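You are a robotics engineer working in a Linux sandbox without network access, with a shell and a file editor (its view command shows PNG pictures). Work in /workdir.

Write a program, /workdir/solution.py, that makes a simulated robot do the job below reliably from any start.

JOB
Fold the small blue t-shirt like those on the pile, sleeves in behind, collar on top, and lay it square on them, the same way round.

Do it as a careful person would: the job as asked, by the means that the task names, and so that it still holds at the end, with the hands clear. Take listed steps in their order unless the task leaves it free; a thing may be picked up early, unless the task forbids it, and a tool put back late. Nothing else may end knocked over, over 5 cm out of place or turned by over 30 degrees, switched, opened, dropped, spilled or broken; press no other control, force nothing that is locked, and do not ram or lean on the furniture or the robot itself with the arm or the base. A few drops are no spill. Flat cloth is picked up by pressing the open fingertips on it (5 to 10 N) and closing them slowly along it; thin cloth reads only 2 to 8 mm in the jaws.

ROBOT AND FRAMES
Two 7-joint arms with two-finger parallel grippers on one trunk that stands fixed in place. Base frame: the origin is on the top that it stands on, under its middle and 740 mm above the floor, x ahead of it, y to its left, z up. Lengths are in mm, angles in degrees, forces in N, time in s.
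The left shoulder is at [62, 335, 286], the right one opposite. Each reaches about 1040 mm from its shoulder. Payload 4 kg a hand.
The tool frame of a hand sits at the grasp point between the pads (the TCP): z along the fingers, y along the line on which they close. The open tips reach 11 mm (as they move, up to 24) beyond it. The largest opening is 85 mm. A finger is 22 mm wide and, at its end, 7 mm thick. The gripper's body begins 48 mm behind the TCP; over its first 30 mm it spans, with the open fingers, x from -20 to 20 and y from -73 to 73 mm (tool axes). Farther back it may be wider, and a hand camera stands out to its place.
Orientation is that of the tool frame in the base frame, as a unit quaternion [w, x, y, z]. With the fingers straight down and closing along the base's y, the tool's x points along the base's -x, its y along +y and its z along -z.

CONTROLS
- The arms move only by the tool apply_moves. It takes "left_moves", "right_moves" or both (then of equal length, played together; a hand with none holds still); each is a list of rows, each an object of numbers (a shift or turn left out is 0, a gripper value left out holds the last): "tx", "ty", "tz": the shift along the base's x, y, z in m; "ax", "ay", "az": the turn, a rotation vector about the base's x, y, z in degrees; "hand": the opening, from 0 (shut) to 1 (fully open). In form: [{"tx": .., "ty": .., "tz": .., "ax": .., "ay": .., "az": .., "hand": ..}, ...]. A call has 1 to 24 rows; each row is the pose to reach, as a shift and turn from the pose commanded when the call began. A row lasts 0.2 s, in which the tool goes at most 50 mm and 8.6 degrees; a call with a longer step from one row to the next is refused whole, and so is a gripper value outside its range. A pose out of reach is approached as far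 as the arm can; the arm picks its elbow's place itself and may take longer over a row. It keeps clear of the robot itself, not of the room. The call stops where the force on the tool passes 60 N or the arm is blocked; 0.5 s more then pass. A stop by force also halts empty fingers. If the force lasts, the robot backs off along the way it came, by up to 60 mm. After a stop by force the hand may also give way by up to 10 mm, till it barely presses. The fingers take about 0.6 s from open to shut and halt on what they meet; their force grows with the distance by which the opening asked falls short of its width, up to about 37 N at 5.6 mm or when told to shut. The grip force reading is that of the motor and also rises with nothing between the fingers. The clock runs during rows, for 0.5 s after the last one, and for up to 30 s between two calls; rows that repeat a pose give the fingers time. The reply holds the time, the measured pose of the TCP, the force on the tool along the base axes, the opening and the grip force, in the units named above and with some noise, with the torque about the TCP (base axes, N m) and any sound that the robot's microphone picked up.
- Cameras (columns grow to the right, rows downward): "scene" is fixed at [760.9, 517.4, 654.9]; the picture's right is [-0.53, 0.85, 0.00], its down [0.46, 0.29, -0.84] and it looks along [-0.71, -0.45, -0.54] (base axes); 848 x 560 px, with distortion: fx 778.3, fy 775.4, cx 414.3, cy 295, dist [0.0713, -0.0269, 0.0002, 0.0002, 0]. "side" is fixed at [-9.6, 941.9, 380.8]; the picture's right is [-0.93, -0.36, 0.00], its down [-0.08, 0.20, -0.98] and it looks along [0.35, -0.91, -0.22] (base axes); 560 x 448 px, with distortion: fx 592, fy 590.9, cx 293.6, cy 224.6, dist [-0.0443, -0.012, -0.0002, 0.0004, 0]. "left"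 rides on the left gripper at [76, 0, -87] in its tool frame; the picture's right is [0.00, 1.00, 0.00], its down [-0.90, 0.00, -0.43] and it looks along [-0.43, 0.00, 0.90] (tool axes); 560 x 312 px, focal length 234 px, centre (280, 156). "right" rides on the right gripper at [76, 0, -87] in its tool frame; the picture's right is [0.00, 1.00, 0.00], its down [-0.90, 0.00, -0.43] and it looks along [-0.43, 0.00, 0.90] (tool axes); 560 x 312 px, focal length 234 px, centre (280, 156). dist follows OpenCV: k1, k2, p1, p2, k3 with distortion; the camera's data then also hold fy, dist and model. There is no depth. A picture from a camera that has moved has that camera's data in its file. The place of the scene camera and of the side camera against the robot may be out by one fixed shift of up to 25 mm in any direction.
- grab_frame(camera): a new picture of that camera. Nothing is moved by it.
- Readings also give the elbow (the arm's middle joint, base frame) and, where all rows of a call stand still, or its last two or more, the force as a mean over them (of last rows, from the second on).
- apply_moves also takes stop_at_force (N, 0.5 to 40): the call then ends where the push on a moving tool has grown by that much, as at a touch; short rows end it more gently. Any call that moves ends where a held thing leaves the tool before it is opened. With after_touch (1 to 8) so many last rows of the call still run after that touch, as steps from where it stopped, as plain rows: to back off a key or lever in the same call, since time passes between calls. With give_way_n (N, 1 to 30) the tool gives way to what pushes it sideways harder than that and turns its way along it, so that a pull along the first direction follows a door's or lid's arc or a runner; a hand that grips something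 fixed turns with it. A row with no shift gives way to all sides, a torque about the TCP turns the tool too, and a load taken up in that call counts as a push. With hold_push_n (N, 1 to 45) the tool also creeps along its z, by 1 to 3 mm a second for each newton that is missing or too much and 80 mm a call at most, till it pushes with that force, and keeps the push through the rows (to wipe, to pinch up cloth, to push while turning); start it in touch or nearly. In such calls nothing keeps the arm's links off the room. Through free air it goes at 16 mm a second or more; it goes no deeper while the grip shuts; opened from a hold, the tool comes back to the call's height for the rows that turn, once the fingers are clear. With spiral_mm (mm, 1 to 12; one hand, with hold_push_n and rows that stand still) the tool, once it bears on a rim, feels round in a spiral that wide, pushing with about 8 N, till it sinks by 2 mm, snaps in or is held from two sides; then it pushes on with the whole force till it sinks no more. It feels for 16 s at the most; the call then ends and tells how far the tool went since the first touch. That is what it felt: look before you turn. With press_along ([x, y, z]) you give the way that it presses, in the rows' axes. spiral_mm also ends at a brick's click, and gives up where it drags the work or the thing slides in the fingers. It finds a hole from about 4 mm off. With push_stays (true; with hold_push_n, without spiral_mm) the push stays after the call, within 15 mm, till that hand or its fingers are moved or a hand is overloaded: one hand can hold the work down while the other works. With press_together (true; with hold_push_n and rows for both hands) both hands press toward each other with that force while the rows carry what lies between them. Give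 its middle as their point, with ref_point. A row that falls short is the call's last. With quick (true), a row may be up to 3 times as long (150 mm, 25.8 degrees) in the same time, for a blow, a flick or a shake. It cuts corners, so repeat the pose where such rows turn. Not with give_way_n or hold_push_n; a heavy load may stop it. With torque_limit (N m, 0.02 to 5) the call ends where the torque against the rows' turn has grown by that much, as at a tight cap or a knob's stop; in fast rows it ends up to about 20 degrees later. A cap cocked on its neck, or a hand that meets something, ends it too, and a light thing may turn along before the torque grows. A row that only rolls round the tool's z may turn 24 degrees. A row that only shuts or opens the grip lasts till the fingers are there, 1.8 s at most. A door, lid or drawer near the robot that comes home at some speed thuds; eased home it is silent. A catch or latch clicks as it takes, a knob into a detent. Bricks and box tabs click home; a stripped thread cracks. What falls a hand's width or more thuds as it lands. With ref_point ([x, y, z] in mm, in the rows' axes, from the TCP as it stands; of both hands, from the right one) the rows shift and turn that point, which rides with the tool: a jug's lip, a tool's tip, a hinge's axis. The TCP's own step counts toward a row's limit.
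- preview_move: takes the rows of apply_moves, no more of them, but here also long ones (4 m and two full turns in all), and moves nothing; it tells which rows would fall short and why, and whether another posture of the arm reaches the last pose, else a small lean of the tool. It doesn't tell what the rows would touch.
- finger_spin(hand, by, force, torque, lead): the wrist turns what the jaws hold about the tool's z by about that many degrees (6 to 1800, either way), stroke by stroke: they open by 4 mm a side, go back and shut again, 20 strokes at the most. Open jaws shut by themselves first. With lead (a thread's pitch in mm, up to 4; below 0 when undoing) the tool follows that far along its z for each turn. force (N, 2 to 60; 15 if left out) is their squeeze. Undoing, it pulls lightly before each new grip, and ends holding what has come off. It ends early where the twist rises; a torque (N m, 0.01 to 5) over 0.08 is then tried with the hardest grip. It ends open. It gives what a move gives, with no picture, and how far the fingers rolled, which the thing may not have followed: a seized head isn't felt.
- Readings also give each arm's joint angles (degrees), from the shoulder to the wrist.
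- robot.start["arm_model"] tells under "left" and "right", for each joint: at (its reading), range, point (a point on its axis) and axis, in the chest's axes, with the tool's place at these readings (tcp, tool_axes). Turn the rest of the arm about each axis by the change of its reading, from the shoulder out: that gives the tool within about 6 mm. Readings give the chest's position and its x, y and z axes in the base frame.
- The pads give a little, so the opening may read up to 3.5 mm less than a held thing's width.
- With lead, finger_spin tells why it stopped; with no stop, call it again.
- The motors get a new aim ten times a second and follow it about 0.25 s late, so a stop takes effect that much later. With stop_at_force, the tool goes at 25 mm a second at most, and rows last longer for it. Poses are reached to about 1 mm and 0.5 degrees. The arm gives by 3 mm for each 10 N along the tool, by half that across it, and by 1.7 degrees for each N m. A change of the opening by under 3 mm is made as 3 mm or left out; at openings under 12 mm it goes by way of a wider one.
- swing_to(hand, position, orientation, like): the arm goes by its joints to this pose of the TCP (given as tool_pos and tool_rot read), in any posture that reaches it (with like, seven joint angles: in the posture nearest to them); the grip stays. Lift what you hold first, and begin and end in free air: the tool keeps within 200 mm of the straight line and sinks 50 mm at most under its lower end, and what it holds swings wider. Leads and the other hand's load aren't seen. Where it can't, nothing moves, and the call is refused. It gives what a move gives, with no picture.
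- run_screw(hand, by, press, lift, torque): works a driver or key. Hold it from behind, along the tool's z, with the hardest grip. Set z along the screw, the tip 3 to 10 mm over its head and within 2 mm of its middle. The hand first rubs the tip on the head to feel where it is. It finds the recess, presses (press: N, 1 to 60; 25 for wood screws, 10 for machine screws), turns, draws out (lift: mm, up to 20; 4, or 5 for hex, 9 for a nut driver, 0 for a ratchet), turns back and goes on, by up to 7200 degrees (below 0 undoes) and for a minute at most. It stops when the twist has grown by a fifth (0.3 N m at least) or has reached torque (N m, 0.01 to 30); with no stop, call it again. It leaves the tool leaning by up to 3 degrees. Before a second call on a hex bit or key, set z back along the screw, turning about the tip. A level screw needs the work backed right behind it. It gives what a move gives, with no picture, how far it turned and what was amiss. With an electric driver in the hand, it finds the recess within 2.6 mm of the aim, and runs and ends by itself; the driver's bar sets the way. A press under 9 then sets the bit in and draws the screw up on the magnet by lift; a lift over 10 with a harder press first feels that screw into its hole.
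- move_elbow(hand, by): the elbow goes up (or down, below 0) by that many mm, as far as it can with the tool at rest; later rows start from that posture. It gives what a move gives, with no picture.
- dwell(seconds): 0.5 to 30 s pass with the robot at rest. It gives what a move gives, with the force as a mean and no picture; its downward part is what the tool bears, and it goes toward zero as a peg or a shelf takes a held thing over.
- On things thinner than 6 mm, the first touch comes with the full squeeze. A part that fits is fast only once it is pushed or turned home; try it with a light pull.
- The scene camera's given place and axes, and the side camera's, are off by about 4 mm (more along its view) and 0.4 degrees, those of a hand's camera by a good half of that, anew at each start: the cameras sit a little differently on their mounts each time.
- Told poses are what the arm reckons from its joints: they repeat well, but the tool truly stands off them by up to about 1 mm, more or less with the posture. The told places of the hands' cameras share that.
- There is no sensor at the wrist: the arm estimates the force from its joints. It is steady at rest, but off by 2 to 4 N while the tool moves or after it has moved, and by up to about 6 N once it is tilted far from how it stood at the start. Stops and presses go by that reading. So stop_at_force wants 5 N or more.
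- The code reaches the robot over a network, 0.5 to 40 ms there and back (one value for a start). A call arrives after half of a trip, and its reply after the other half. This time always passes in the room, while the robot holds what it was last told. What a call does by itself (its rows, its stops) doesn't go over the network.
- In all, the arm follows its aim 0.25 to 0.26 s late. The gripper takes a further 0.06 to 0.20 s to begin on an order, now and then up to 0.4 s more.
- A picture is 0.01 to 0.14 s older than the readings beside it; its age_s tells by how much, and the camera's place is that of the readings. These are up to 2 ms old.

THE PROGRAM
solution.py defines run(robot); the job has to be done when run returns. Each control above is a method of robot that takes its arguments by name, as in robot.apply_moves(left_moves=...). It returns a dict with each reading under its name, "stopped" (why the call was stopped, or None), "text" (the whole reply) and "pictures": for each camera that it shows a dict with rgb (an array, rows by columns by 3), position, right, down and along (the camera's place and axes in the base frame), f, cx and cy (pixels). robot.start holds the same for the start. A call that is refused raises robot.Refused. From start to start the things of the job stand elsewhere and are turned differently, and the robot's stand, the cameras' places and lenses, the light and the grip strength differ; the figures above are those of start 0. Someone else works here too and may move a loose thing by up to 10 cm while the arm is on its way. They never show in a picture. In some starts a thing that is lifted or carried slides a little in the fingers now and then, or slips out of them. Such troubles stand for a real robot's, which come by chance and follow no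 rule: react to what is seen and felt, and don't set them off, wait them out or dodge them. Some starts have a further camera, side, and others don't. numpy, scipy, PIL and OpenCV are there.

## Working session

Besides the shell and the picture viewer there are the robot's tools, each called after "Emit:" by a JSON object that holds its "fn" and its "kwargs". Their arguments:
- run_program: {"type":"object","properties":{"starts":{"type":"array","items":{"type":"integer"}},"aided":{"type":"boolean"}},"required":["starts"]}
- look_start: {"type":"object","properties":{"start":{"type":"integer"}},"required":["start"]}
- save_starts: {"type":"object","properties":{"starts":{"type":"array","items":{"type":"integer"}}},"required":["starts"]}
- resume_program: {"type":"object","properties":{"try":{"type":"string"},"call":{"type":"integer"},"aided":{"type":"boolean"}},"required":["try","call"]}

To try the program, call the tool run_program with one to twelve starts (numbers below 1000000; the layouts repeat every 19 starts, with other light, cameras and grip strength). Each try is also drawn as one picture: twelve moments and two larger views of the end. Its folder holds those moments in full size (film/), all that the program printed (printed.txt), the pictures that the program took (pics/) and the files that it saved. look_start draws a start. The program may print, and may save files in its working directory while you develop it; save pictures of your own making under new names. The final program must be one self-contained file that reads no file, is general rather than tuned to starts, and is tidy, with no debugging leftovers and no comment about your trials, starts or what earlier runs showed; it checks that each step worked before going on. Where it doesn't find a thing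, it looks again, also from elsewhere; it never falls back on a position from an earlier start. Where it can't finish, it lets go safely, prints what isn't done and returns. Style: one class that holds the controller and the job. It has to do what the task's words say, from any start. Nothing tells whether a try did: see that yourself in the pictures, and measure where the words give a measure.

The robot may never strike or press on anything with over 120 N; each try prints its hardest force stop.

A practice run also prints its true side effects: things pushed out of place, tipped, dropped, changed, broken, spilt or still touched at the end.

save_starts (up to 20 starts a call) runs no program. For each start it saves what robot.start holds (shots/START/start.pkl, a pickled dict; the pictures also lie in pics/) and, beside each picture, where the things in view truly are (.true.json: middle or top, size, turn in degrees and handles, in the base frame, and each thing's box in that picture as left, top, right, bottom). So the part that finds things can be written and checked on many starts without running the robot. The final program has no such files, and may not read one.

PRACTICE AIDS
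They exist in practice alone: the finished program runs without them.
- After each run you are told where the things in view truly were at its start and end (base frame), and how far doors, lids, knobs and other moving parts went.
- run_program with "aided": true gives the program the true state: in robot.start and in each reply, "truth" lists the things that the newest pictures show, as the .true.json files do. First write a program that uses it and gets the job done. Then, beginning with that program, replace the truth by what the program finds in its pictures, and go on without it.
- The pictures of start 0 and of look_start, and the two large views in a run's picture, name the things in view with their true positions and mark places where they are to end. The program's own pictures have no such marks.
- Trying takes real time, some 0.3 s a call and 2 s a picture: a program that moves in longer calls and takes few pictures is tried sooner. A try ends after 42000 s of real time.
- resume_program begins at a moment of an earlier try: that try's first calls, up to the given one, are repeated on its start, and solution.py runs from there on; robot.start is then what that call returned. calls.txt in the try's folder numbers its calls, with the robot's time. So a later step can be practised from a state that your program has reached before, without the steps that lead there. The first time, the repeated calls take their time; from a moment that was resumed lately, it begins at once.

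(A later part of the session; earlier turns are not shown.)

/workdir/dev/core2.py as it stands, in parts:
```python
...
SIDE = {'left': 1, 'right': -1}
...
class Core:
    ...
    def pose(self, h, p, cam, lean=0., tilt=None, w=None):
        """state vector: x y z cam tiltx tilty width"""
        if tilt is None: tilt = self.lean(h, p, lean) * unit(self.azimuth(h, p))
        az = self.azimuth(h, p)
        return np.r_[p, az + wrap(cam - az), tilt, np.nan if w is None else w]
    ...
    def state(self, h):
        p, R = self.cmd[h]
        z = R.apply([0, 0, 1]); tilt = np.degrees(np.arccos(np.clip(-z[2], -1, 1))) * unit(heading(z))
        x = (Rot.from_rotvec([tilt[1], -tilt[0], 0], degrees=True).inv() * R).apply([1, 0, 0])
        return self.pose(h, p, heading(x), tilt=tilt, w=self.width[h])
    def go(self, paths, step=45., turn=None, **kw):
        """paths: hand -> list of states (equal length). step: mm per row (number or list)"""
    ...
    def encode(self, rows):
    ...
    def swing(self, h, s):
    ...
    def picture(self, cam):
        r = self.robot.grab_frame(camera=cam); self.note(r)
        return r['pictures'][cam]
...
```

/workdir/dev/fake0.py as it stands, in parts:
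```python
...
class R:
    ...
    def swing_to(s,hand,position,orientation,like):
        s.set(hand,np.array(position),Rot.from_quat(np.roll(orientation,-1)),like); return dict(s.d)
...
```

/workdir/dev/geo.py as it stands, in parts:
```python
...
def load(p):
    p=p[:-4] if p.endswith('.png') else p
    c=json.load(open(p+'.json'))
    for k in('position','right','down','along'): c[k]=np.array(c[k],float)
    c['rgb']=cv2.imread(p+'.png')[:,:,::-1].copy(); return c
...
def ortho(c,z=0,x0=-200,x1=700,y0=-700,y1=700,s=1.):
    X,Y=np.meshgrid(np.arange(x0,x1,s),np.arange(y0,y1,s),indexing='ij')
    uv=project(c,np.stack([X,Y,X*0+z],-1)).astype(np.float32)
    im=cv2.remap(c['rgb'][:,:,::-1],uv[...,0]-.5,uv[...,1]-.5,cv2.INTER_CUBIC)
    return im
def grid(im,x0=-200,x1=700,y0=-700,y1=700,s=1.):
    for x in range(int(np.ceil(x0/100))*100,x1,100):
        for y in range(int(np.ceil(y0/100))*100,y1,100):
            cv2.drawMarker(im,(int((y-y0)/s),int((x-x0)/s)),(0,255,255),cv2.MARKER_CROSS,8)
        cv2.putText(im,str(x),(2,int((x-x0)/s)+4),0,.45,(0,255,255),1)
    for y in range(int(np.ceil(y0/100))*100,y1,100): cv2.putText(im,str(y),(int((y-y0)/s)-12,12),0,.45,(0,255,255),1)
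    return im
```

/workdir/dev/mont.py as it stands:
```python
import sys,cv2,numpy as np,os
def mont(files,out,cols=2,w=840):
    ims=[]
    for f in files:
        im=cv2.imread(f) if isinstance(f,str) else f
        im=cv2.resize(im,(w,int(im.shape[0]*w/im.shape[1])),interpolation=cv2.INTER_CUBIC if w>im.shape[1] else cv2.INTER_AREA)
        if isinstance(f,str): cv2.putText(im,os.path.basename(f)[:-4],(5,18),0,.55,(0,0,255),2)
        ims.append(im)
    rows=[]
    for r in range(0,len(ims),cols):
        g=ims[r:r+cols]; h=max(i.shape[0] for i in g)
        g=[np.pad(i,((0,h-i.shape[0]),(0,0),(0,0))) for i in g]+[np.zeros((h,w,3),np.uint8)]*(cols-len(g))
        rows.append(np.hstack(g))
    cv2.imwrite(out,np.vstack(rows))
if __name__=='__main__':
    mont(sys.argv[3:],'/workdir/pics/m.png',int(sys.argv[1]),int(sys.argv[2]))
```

```bash
cd /workdir; cp solution.py dev/exp2.py; for s in 3 17; do ls runs/005_start$s/pics/*.png | xargs -n1 basename | tr '\n' ' '; echo; done; python3 - <<'EOF'
import glob,sys; sys.path.insert(0,'dev')
from mont import *
F=[]
for s in (3,9,16,17):
    sc=sorted(glob.glob(f'runs/005_start{s}/pics/*scene.png')); r=sorted(glob.glob(f'runs/005_start{s}/pics/*right.png'))
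    F+=[r[4],sc[3],sc[4],sc[5]]
mont(F,'pics/m.png',4,470)
EOF
```

```text
000_left.png 000_right.png 000_scene.png 000_side.png 004_left.png 005_right.png 011_left.png 012_scene.png 019_left.png 021_left.png 024_right.png 025_scene.png 026_left.png 028_right.png 030_right.png 031_left.png 033_right.png 035_right.png 036_left.png 037_scene.png 039_right.png 040_scene.png 042_scene.png 043_right.png 044_left.png 050_right.png 051_scene.png 053_right.png 
000_left.png 000_right.png 000_scene.png 000_side.png 004_left.png 005_right.png 012_left.png 013_scene.png 020_left.png 022_left.png 025_right.png 026_scene.png 027_left.png 029_right.png 031_right.png 032_left.png 035_right.png 037_right.png 038_left.png 039_scene.png 041_right.png 042_scene.png 044_scene.png 045_right.png 046_left.png 053_right.png 054_scene.png 056_right.png 
```

View /workdir/pics/m.png

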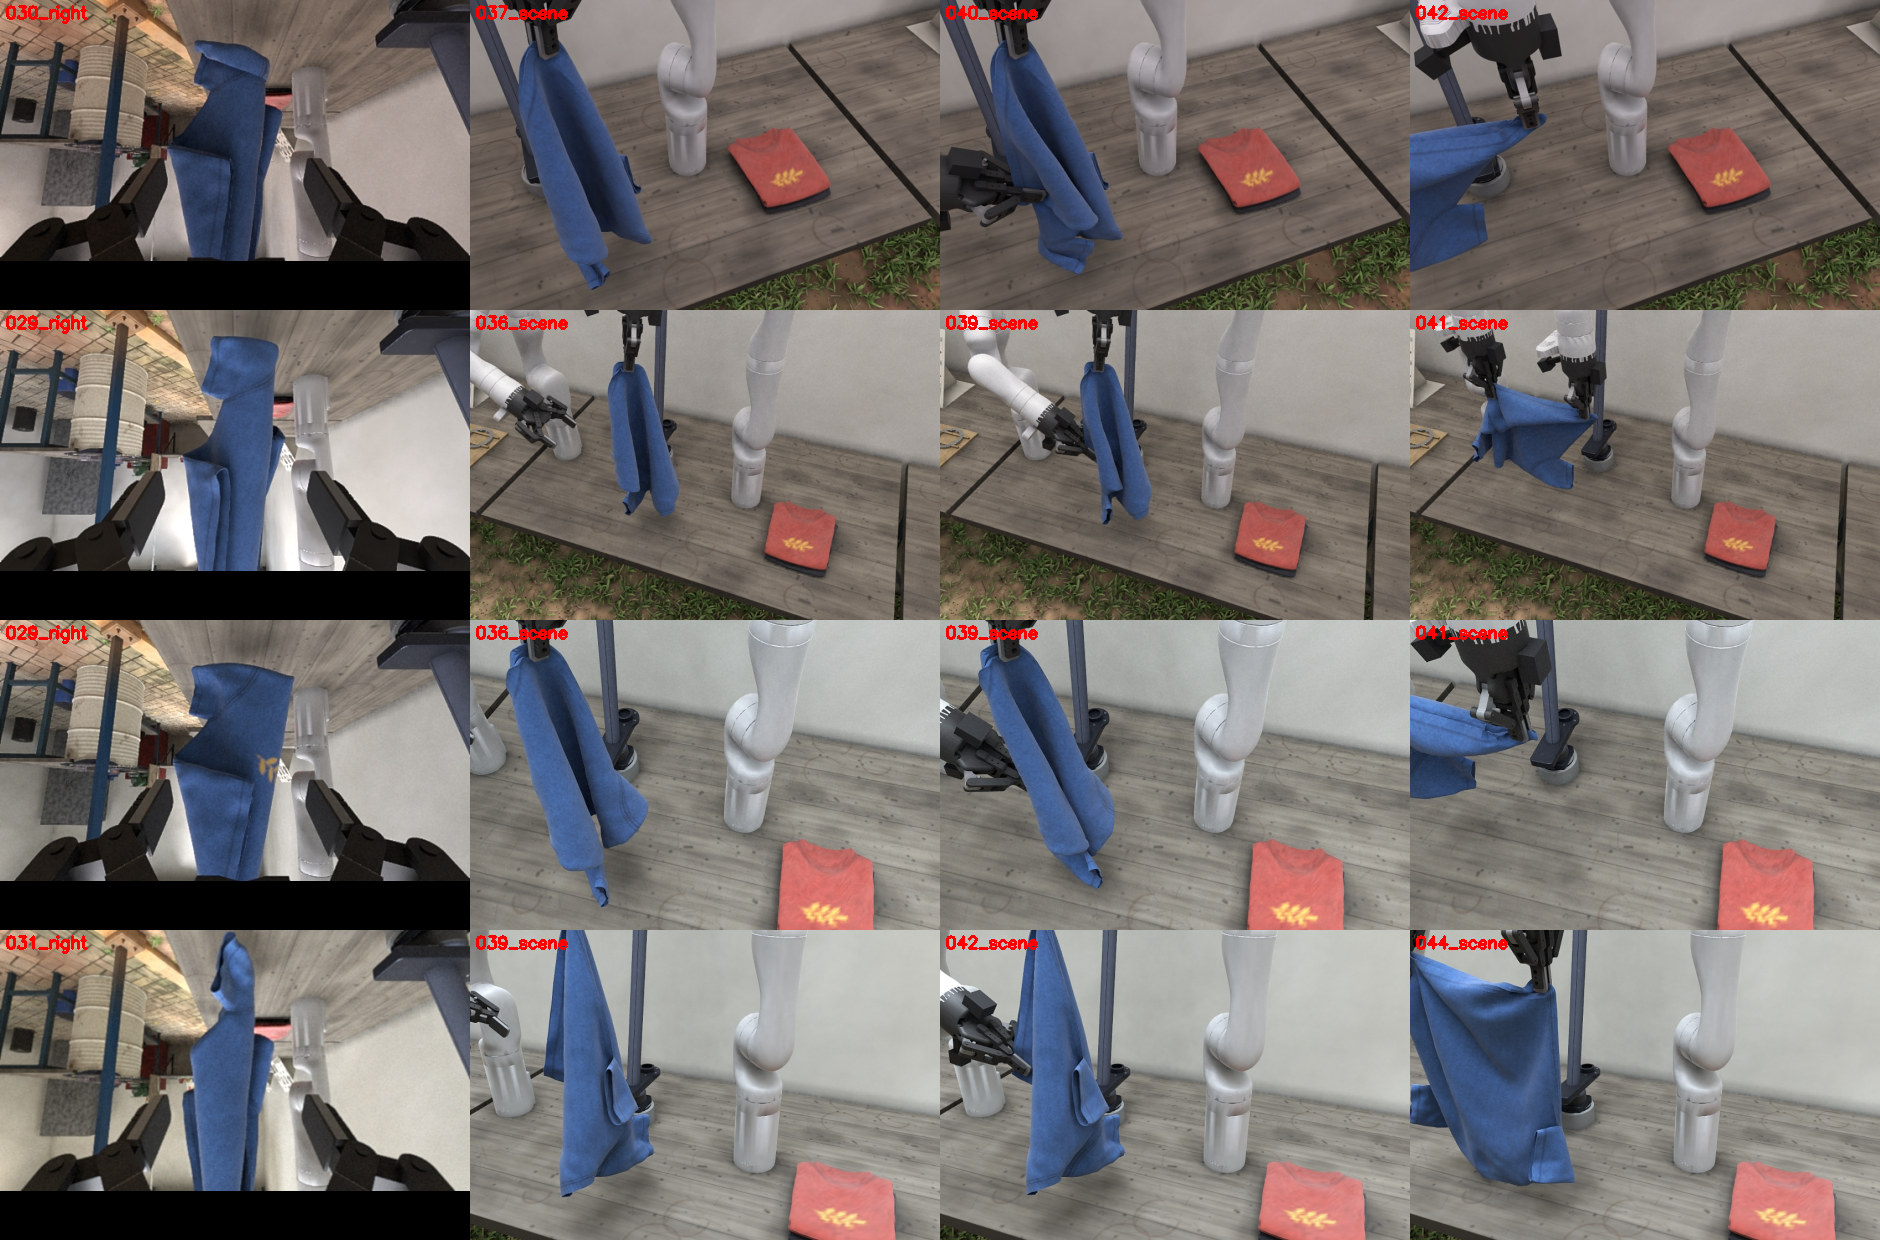

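```bash
cd /workdir
python3 - <<'EOF'
import glob,sys; sys.path.insert(0,'dev')
from geo import *
A=dict(x0=0,x1=480,y0=-420,y1=300)
o=lambda p,s: grid(ortho(load(p),3,s=s,**A),s=s,**A)
top=o('runs/005_start17/pics/053_right',.8)
r=[o(sorted(glob.glob(f'runs/005_start{s}/pics/*left.png'))[3],1.6) for s in (0,3,9,17)]
cv2.imwrite('pics/m.png',np.hstack([top,np.vstack([np.hstack(r[:2]),np.hstack(r[2:])])]))
EOF
```

```text
(no output)
```

View /workdir/pics/m.png

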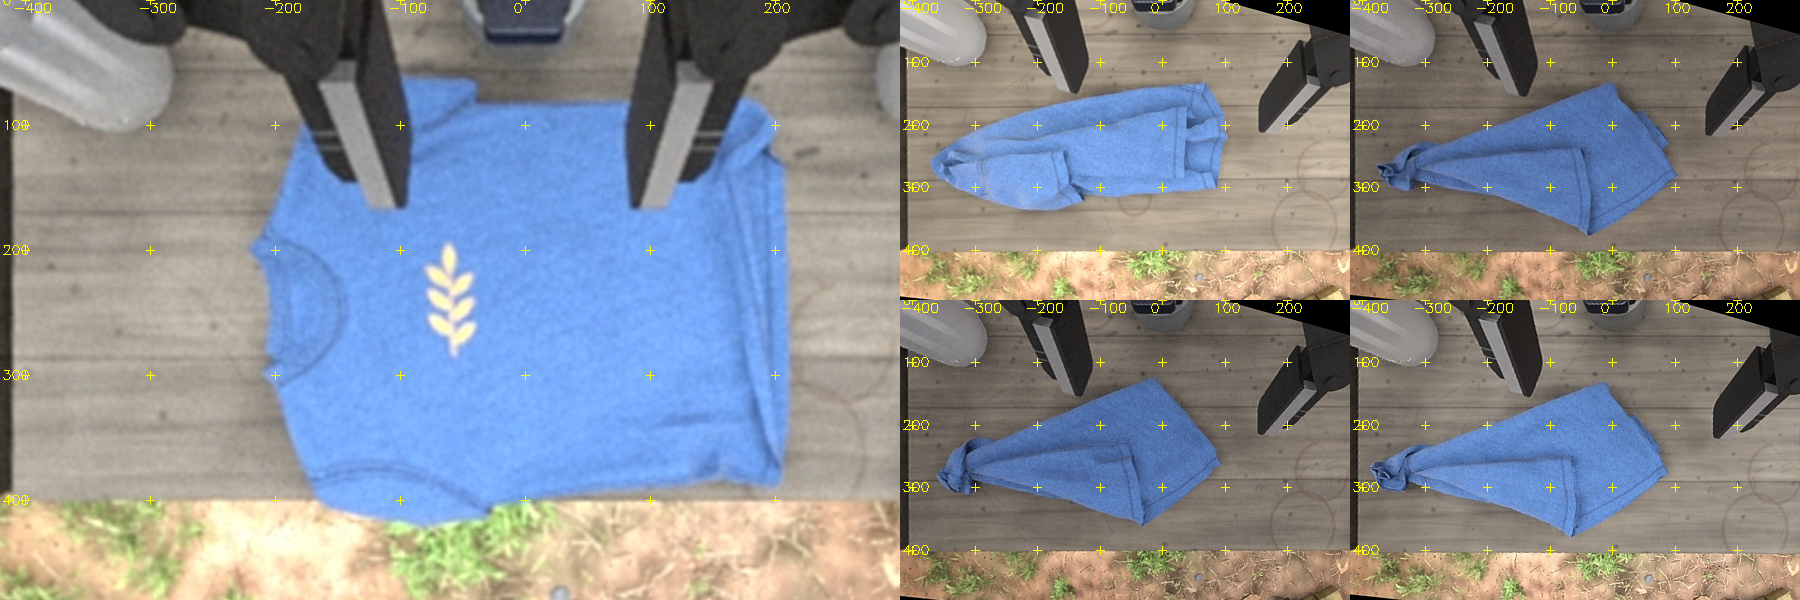

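```bash
cd /workdir
cat dev/core2.py > solution.py; cat >> solution.py <<'EOF'
import builtins
def print(*a):
    with open('log.txt', 'a') as f: builtins.print(*a, file=f)
def run(robot):
    b = Core(robot)
    both = lambda f: b.go({h: [f(h, SIDE[h])] for h in SIDE}, step=120)
    def pics():
        for h in SIDE: b.picture(h)
    both(lambda h, s: b.pose(h, [300, s * 180, 430], 0, tilt=[-4, 0], w=85)); pics()
    both(lambda h, s: b.pose(h, [150, s * 150, 400], -s * 20, tilt=[-12, 0], w=85)); pics()
    both(lambda h, s: b.pose(h, [330, s * 330, 380], 0, w=85))
    both(lambda h, s: b.pose(h, [220, s * 520, 380], 0, w=85)); pics()
    both(lambda h, s: b.pose(h, [150, s * 580, 300], s * 90, w=85)); pics()
    both(lambda h, s: b.pose(h, [330, s * 330, 380], 0, w=85))
    both(lambda h, s: b.pose(h, [300, s * 180, 430], 0, tilt=[-4, 0], w=85))
    for h in SIDE: b.swing(h, b.state(h))
    def prev(name, paths):
        t = time.time(); r = robot.preview_move(**b.encode(paths)[0]); print(name, round(time.time() - t, 1), {k: v for k, v in r.items() if k != 'pictures'})
    prev('ok', {h: [b.pose(h, [300, SIDE[h] * 150, 30], 0, w=40)] for h in SIDE})
    for d in (90, 70, 55):
        prev(f'close{d}', {h: [b.pose(h, [300, SIDE[h] * d, 30], 0, w=40)] for h in SIDE})
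    for d in (200, 170, 140):
        prev(f'alongx{d}', {h: [b.pose(h, [250 - SIDE[h] * 150, SIDE[h] * 100, 200], 0, w=40), b.pose(h, [250 - SIDE[h] * d / 2, 0, 30], 0, w=40), b.pose(h, [250 - SIDE[h] * d / 2, -200, 30], 0, w=40), b.pose(h, [250 - SIDE[h] * d / 2, 200, 30], 0, w=40)] for h in SIDE})
EOF
```

```text
(no output)
```

Emit:
{"fn": "run_program", "kwargs": {"starts": [0,1,2,5,7,8,10,12,13,14,15,16], "aided": true}}

```text
start 0: the program ran to its end; ended at 17 s after 24 calls; force stops 0; side effects: none; picture: runs/006_start0/film.png
truly, at the start (base frame, mm): small blue t-shirt middle [222.0, 213.0, 26.0], its own corners (two of the hem, then the upper outer ends) [[206.0, 223.0, 1.0], [229.0, 160.0, 1.0], [244.0, 121.0, 5.0], [170.0, 297.0, 1.0]], the middle of its top edge [202.0, 100.0, 1.0], 24% lying open; folded old t-shirt middle [164.0, 520.0, 31.0], turned 91.0 degrees; folded old t-shirt middle [165.0, 528.0, 10.0], turned 89.0 degrees
truly, at the end (base frame, mm): small blue t-shirt middle [222.0, 213.0, 26.0], its own corners (two of the hem, then the upper outer ends) [[206.0, 223.0, 1.0], [229.0, 160.0, 1.0], [244.0, 121.0, 5.0], [170.0, 297.0, 1.0]], the middle of its top edge [202.0, 100.0, 1.0], 24% lying open

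start 1: the program ran to its end; ended at 18 s after 24 calls; force stops 0; side effects: none; picture: runs/006_start1/film.png
truly, at the start (base frame, mm): small blue t-shirt middle [170.0, 176.0, 26.0], its own corners (two of the hem, then the upper outer ends) [[151.0, 180.0, 1.0], [193.0, 128.0, 1.0], [220.0, 95.0, 5.0], [94.0, 239.0, 1.0]], the middle of its top edge [186.0, 62.0, 1.0], 24% lying open; folded old t-shirt middle [164.0, 520.0, 31.0], turned 91.0 degrees; folded old t-shirt middle [165.0, 528.0, 10.0], turned 89.0 degrees
truly, at the end (base frame, mm): small blue t-shirt middle [170.0, 176.0, 26.0], its own corners (two of the hem, then the upper outer ends) [[151.0, 180.0, 1.0], [193.0, 128.0, 1.0], [220.0, 95.0, 5.0], [94.0, 239.0, 1.0]], the middle of its top edge [186.0, 62.0, 1.0], 24% lying open

start 2: the program ran to its end; ended at 16 s after 24 calls; force stops 0; side effects: none; picture: runs/006_start2/film.png
truly, at the start (base frame, mm): small blue t-shirt middle [-19.0, -183.0, 26.0], its own corners (two of the hem, then the upper outer ends) [[0.0, -183.0, 1.0], [-53.0, -142.0, 1.0], [-87.0, -117.0, 5.0], [70.0, -226.0, 1.0]], the middle of its top edge [-63.0, -77.0, 1.0], 24% lying open; folded old t-shirt middle [36.0, -520.0, 31.0], turned -89.0 degrees; folded old t-shirt middle [35.0, -528.0, 10.0], turned -91.0 degrees
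truly, at the end (base frame, mm): small blue t-shirt middle [-19.0, -183.0, 26.0], its own corners (two of the hem, then the upper outer ends) [[0.0, -183.0, 1.0], [-53.0, -142.0, 1.0], [-87.0, -117.0, 5.0], [70.0, -226.0, 1.0]], the middle of its top edge [-63.0, -77.0, 1.0], 24% lying open

start 5: the program ran to its end; ended at 18 s after 24 calls; force stops 0; side effects: none; picture: runs/006_start5/film.png
truly, at the start (base frame, mm): small blue t-shirt middle [124.0, -164.0, 26.0], its own corners (two of the hem, then the upper outer ends) [[139.0, -176.0, 1.0], [122.0, -111.0, 1.0], [110.0, -70.0, 5.0], [168.0, -253.0, 1.0]], the middle of its top edge [154.0, -54.0, 1.0], 24% lying open; folded old t-shirt middle [136.0, -520.0, 31.0], turned -89.0 degrees; folded old t-shirt middle [135.0, -528.0, 10.0], turned -91.0 degrees
truly, at the end (base frame, mm): small blue t-shirt middle [124.0, -164.0, 26.0], its own corners (two of the hem, then the upper outer ends) [[139.0, -176.0, 1.0], [122.0, -111.0, 1.0], [110.0, -70.0, 5.0], [168.0, -253.0, 1.0]], the middle of its top edge [154.0, -54.0, 1.0], 24% lying open

start 7: the program ran to its end; ended at 17 s after 24 calls; force stops 0; side effects: none; picture: runs/006_start7/film.png
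truly, at the start (base frame, mm): small blue t-shirt middle [202.0, 132.0, 26.0], its own corners (two of the hem, then the upper outer ends) [[185.0, 140.0, 1.0], [212.0, 79.0, 1.0], [230.0, 41.0, 5.0], [144.0, 212.0, 1.0]], the middle of its top edge [189.0, 18.0, 1.0], 24% lying open; folded old t-shirt middle [214.0, 520.0, 31.0], turned 91.0 degrees; folded old t-shirt middle [215.0, 528.0, 10.0], turned 89.0 degrees
truly, at the end (base frame, mm): small blue t-shirt middle [202.0, 132.0, 26.0], its own corners (two of the hem, then the upper outer ends) [[185.0, 140.0, 1.0], [212.0, 79.0, 1.0], [230.0, 41.0, 5.0], [144.0, 212.0, 1.0]], the middle of its top edge [189.0, 18.0, 1.0], 24% lying open

start 8: the program ran to its end; ended at 18 s after 24 calls; force stops 0; side effects: none; picture: runs/006_start8/film.png
truly, at the start (base frame, mm): small blue t-shirt middle [259.0, 125.0, 26.0], its own corners (two of the hem, then the upper outer ends) [[241.0, 130.0, 1.0], [281.0, 76.0, 1.0], [306.0, 43.0, 5.0], [186.0, 191.0, 1.0]], the middle of its top edge [272.0, 11.0, 1.0], 24% lying open; folded old t-shirt middle [164.0, 520.0, 31.0], turned 91.0 degrees; folded old t-shirt middle [165.0, 528.0, 10.0], turned 89.0 degrees
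truly, at the end (base frame, mm): small blue t-shirt middle [259.0, 125.0, 26.0], its own corners (two of the hem, then the upper outer ends) [[241.0, 130.0, 1.0], [281.0, 76.0, 1.0], [306.0, 43.0, 5.0], [186.0, 191.0, 1.0]], the middle of its top edge [272.0, 11.0, 1.0], 24% lying open

start 10: the program ran to its end; ended at 15 s after 24 calls; force stops 0; side effects: none; picture: runs/006_start10/film.png
truly, at the start (base frame, mm): small blue t-shirt middle [206.0, 120.0, 26.0], its own corners (two of the hem, then the upper outer ends) [[190.0, 130.0, 1.0], [211.0, 67.0, 1.0], [225.0, 27.0, 5.0], [157.0, 206.0, 1.0]], the middle of its top edge [183.0, 8.0, 1.0], 23% lying open; folded old t-shirt middle [164.0, 520.0, 31.0], turned 91.0 degrees; folded old t-shirt middle [165.0, 528.0, 10.0], turned 89.0 degrees
truly, at the end (base frame, mm): small blue t-shirt middle [206.0, 120.0, 26.0], its own corners (two of the hem, then the upper outer ends) [[190.0, 130.0, 1.0], [211.0, 67.0, 1.0], [225.0, 27.0, 5.0], [157.0, 206.0, 1.0]], the middle of its top edge [183.0, 8.0, 1.0], 23% lying open

start 12: the program ran to its end; ended at 20 s after 24 calls; force stops 0; side effects: none; picture: runs/006_start12/film.png
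truly, at the start (base frame, mm): small blue t-shirt middle [249.0, 219.0, 26.0], its own corners (two of the hem, then the upper outer ends) [[231.0, 225.0, 1.0], [267.0, 169.0, 1.0], [291.0, 134.0, 5.0], [180.0, 289.0, 1.0]], the middle of its top edge [254.0, 104.0, 1.0], 24% lying open; folded old t-shirt middle [164.0, 520.0, 31.0], turned 91.0 degrees; folded old t-shirt middle [165.0, 528.0, 10.0], turned 89.0 degrees
truly, at the end (base frame, mm): small blue t-shirt middle [249.0, 219.0, 26.0], its own corners (two of the hem, then the upper outer ends) [[231.0, 225.0, 1.0], [267.0, 169.0, 1.0], [291.0, 134.0, 5.0], [180.0, 289.0, 1.0]], the middle of its top edge [254.0, 104.0, 1.0], 24% lying open

start 13: the program ran to its end; ended at 20 s after 24 calls; force stops 0; side effects: none; picture: runs/006_start13/film.png
truly, at the start (base frame, mm): small blue t-shirt middle [167.0, 165.0, 26.0], its own corners (two of the hem, then the upper outer ends) [[148.0, 168.0, 1.0], [193.0, 119.0, 1.0], [222.0, 88.0, 5.0], [87.0, 224.0, 1.0]], the middle of its top edge [190.0, 53.0, 1.0], 24% lying open; folded old t-shirt middle [164.0, 520.0, 31.0], turned 91.0 degrees; folded old t-shirt middle [164.0, 528.0, 10.0], turned 89.0 degrees
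truly, at the end (base frame, mm): small blue t-shirt middle [167.0, 165.0, 26.0], its own corners (two of the hem, then the upper outer ends) [[148.0, 168.0, 1.0], [193.0, 119.0, 1.0], [222.0, 88.0, 5.0], [87.0, 224.0, 1.0]], the middle of its top edge [190.0, 53.0, 1.0], 24% lying open

start 14: the program ran to its end; ended at 23 s after 24 calls; force stops 0; side effects: none; picture: runs/006_start14/film.png
truly, at the start (base frame, mm): small blue t-shirt middle [144.0, -153.0, 26.0], its own corners (two of the hem, then the upper outer ends) [[159.0, -165.0, 1.0], [142.0, -100.0, 1.0], [130.0, -60.0, 5.0], [188.0, -242.0, 1.0]], the middle of its top edge [174.0, -42.0, 1.0], 24% lying open; folded old t-shirt middle [136.0, -520.0, 31.0], turned -89.0 degrees; folded old t-shirt middle [135.0, -528.0, 10.0], turned -91.0 degrees
truly, at the end (base frame, mm): small blue t-shirt middle [144.0, -153.0, 26.0], its own corners (two of the hem, then the upper outer ends) [[159.0, -165.0, 1.0], [142.0, -100.0, 1.0], [130.0, -60.0, 5.0], [188.0, -242.0, 1.0]], the middle of its top edge [174.0, -42.0, 1.0], 24% lying open; folded old t-shirt middle [136.0, -520.0, 31.0], turned -89.0 degrees

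start 15: the program ran to its end; ended at 20 s after 24 calls; force stops 0; side effects: none; picture: runs/006_start15/film.png
truly, at the start (base frame, mm): small blue t-shirt middle [139.0, 140.0, 26.0], its own corners (two of the hem, then the upper outer ends) [[121.0, 146.0, 1.0], [157.0, 89.0, 1.0], [180.0, 54.0, 5.0], [71.0, 211.0, 1.0]], the middle of its top edge [143.0, 25.0, 1.0], 24% lying open; folded old t-shirt middle [164.0, 520.0, 31.0], turned 91.0 degrees; folded old t-shirt middle [165.0, 528.0, 10.0], turned 89.0 degrees
truly, at the end (base frame, mm): small blue t-shirt middle [139.0, 140.0, 26.0], its own corners (two of the hem, then the upper outer ends) [[121.0, 146.0, 1.0], [157.0, 89.0, 1.0], [180.0, 54.0, 5.0], [71.0, 211.0, 1.0]], the middle of its top edge [143.0, 25.0, 1.0], 24% lying open

start 16: the program ran to its end; ended at 18 s after 24 calls; force stops 0; side effects: none; picture: runs/006_start16/film.png
truly, at the start (base frame, mm): small blue t-shirt middle [300.0, 199.0, 26.0], its own corners (two of the hem, then the upper outer ends) [[283.0, 206.0, 1.0], [313.0, 147.0, 1.0], [332.0, 109.0, 5.0], [239.0, 276.0, 1.0]], the middle of its top edge [293.0, 84.0, 1.0], 24% lying open; folded old t-shirt middle [214.0, 520.0, 31.0], turned 91.0 degrees; folded old t-shirt middle [215.0, 528.0, 10.0], turned 89.0 degrees
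truly, at the end (base frame, mm): small blue t-shirt middle [300.0, 199.0, 26.0], its own corners (two of the hem, then the upper outer ends) [[283.0, 206.0, 1.0], [313.0, 147.0, 1.0], [332.0, 109.0, 5.0], [239.0, 276.0, 1.0]], the middle of its top edge [293.0, 84.0, 1.0], 24% lying open
```

```bash
cd /workdir; ls -l --time-style=full-iso runs/006*/film.png | cut -c40-; tail -13 runs/006_start0/log.txt | cut -c1-520; grep -h '!' runs/006*/log.txt | sort | uniq -c | head -5;  python3 dev/mont.py 4 420 $(ls runs/006_start2/pics/*right.png | tail -4) $(ls runs/006_start12/pics/*left.png | tail -4)
```

```text
1-01 00:00:00.000000000 +0000 runs/006_start0/film.png
1-01 00:00:00.000000000 +0000 runs/006_start1/film.png
1-01 00:00:00.000000000 +0000 runs/006_start10/film.png
1-01 00:00:00.000000000 +0000 runs/006_start12/film.png
1-01 00:00:00.000000000 +0000 runs/006_start13/film.png
1-01 00:00:00.000000000 +0000 runs/006_start14/film.png
1-01 00:00:00.000000000 +0000 runs/006_start15/film.png
1-01 00:00:00.000000000 +0000 runs/006_start16/film.png
1-01 00:00:00.000000000 +0000 runs/006_start2/film.png
1-01 00:00:00.000000000 +0000 runs/006_start5/film.png
1-01 00:00:00.000000000 +0000 runs/006_start7/film.png
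1-01 00:00:00.000000000 +0000 runs/006_start8/film.png
     right [ 330. -330.  380.    0.    0.    0.   85.] -> [ 331.5 -329.3  380.3] F [1.8, 2.2, 0.5] w 85.2 q [42, -9, 35, 99, 5, 88, -7] el [  20. -374.  702.]
[12.7] rows 2 q1 sim 1.1 real 4 tot 42 
     left [300. 180. 430.  -0.  -4.   0.  85.] -> [299.8 180.1 430.5] F [-0.2, -1.4, -0.5] w 85.2 q [44, -2, 14, 86, -1, 99, -31] el [ 54. 343. 706.]
     right [ 300. -180.  430.    0.   -4.    0.   85.] -> [ 300.3 -179.6  429.9] F [0.8, 2.3, -0.6] w 85.2 q [49, -2, 18, 86, -1, 99, -31] el [  55. -345.  706.]
[14.2] swing sim 1.5 real 4 left [300. 180. 430.  -0.  -4.  -0.  85.] -> [300.0, 180.5, 430.7] like [30, -2, 0, 86, -2, 99, -30] q [44, -2, 14, 86, -2, 99, -30] 
[16.6] swing sim 2.4 real 6 right [ 300. -180.  430.    0.   -4.   -0.   85.] -> [300.5, -179.9, 430.1] like [30, -1, 0, 86, -2, 99, -30] q [41, -2, 11, 86, -2, 99, -30] 
ok 1.0 {'stopped': None, 'text': 'every row is in reach', 'every row is in reach': '', 'truth': [{'name': 'small blue t-shirt', 'centre': [222.0, 213.0, 26.0], 'corners': [[141.0, 321.0, 7.0], [169.0, 112.0, 8.0], [325.0, 158.0, 5.0], [298.0, 279.0, 31.0]], 'top_z': 73.0, 'own_corners': [[206.0, 223.0, 1.0], [229.0, 160.0, 1.0], [244.0, 121.0, 5.0], [170.0, 297.0, 1.0]], 'lies_open': 0.24, 'neck': [202.0, 100.0, 1.0]}]}
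close90 0.2 {'stopped': None, 'text': 'every row is in reach', 'every row is in reach': '', 'truth': [{'name': 'small blue t-shirt', 'centre': [222.0, 213.0, 26.0], 'corners': [[141.0, 321.0, 7.0], [169.0, 112.0, 8.0], [325.0, 158.0, 5.0], [298.0, 279.0, 31.0]], 'top_z': 73.0, 'own_corners': [[206.0, 223.0, 1.0], [229.0, 160.0, 1.0], [244.0, 121.0, 5.0], [170.0, 297.0, 1.0]], 'lies_open': 0.24, 'neck': [202.0, 100.0, 1.0]}]}
close70 0.2 {'stopped': None, 'text': 'every row is in reach', 'every row is in reach': '', 'truth': [{'name': 'small blue t-shirt', 'centre': [222.0, 213.0, 26.0], 'corners': [[141.0, 321.0, 7.0], [169.0, 112.0, 8.0], [325.0, 158.0, 5.0], [298.0, 279.0, 31.0]], 'top_z': 73.0, 'own_corners': [[206.0, 223.0, 1.0], [229.0, 160.0, 1.0], [244.0, 121.0, 5.0], [170.0, 297.0, 1.0]], 'lies_open': 0.24, 'neck': [202.0, 100.0, 1.0]}]}
close55 0.2 {'stopped': None, 'text': 'every row is in reach', 'every row is in reach': '', 'truth': [{'name': 'small blue t-shirt', 'centre': [222.0, 213.0, 26.0], 'corners': [[141.0, 321.0, 7.0], [169.0, 112.0, 8.0], [325.0, 158.0, 5.0], [298.0, 279.0, 31.0]], 'top_z': 73.0, 'own_corners': [[206.0, 223.0, 1.0], [229.0, 160.0, 1.0], [244.0, 121.0, 5.0], [170.0, 297.0, 1.0]], 'lies_open': 0.24, 'neck': [202.0, 100.0, 1.0]}]}
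alongx200 3.2 {'stopped': None, 'text': 'every row is in reach', 'every row is in reach': '', 'truth': [{'name': 'small blue t-shirt', 'centre': [222.0, 213.0, 26.0], 'corners': [[141.0, 321.0, 7.0], [169.0, 112.0, 8.0], [325.0, 158.0, 5.0], [298.0, 279.0, 31.0]], 'top_z': 73.0, 'own_corners': [[206.0, 223.0, 1.0], [229.0, 160.0, 1.0], [244.0, 121.0, 5.0], [170.0, 297.0, 1.0]], 'lies_open': 0.24, 'neck': [202.0, 100.0, 1.0]}]}
alongx170 2.6 {'stopped': None, 'text': 'left hand would fall short: row 4 (row 4: the arm would meet the other arm; short by 41.0 mm and 2.0 degrees; another posture of the arm reaches the last pose)', 'left hand would fall short': 'row 4 (row 4: the arm would meet the other arm; short by 41.0 mm and 2.0 degrees; another posture of the arm reaches the last pose)', 'truth': [{'name': 'small blue t-shirt', 'centre': [222.0, 213.0, 26.0], 'corners': [[141.0, 321.0, 7.0], [169.0, 112.0, 8.0], [325.0, 158.0, 5.0], [298
alongx140 3.0 {'stopped': None, 'text': 'left hand would fall short: row 4 (row 4: the arm would meet the other arm; short by 71.0 mm and 3.0 degrees; another posture of the arm reaches the last pose)', 'left hand would fall short': 'row 4 (row 4: the arm would meet the other arm; short by 71.0 mm and 3.0 degrees; another posture of the arm reaches the last pose)', 'truth': [{'name': 'small blue t-shirt', 'centre': [222.0, 213.0, 26.0], 'corners': [[141.0, 321.0, 7.0], [169.0, 112.0, 8.0], [325.0, 158.0, 5.0], [298
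      1      ! right hand out of reach, approached as far as the arm can: row 1 (row 1: joint 6, 7 at its end (1 is at the shoulder); short by 23.0 mm and 17.0 degrees)
      1      ! right hand out of reach, approached as far as the arm can: row 1 (row 1: joint 6, 7 at its end (1 is at the shoulder); short by 32.0 mm and 2.0 degrees)
      1      ! right hand out of reach, approached as far as the arm can: row 1 (row 1: joint 6, 7 at its end (1 is at the shoulder); short by 33.0 mm and 17.0 degrees)
      1      ! right hand out of reach, approached as far as the arm can: row 1 (row 1: joint 6, 7 at its end (1 is at the shoulder); short by 4.0 mm and 17.0 degrees)
      1      ! right hand out of reach, approached as far as the arm can: row 1 (row 1: joint 6, 7 at its end (1 is at the shoulder); short by 41.0 mm and 17.0 degrees)
```

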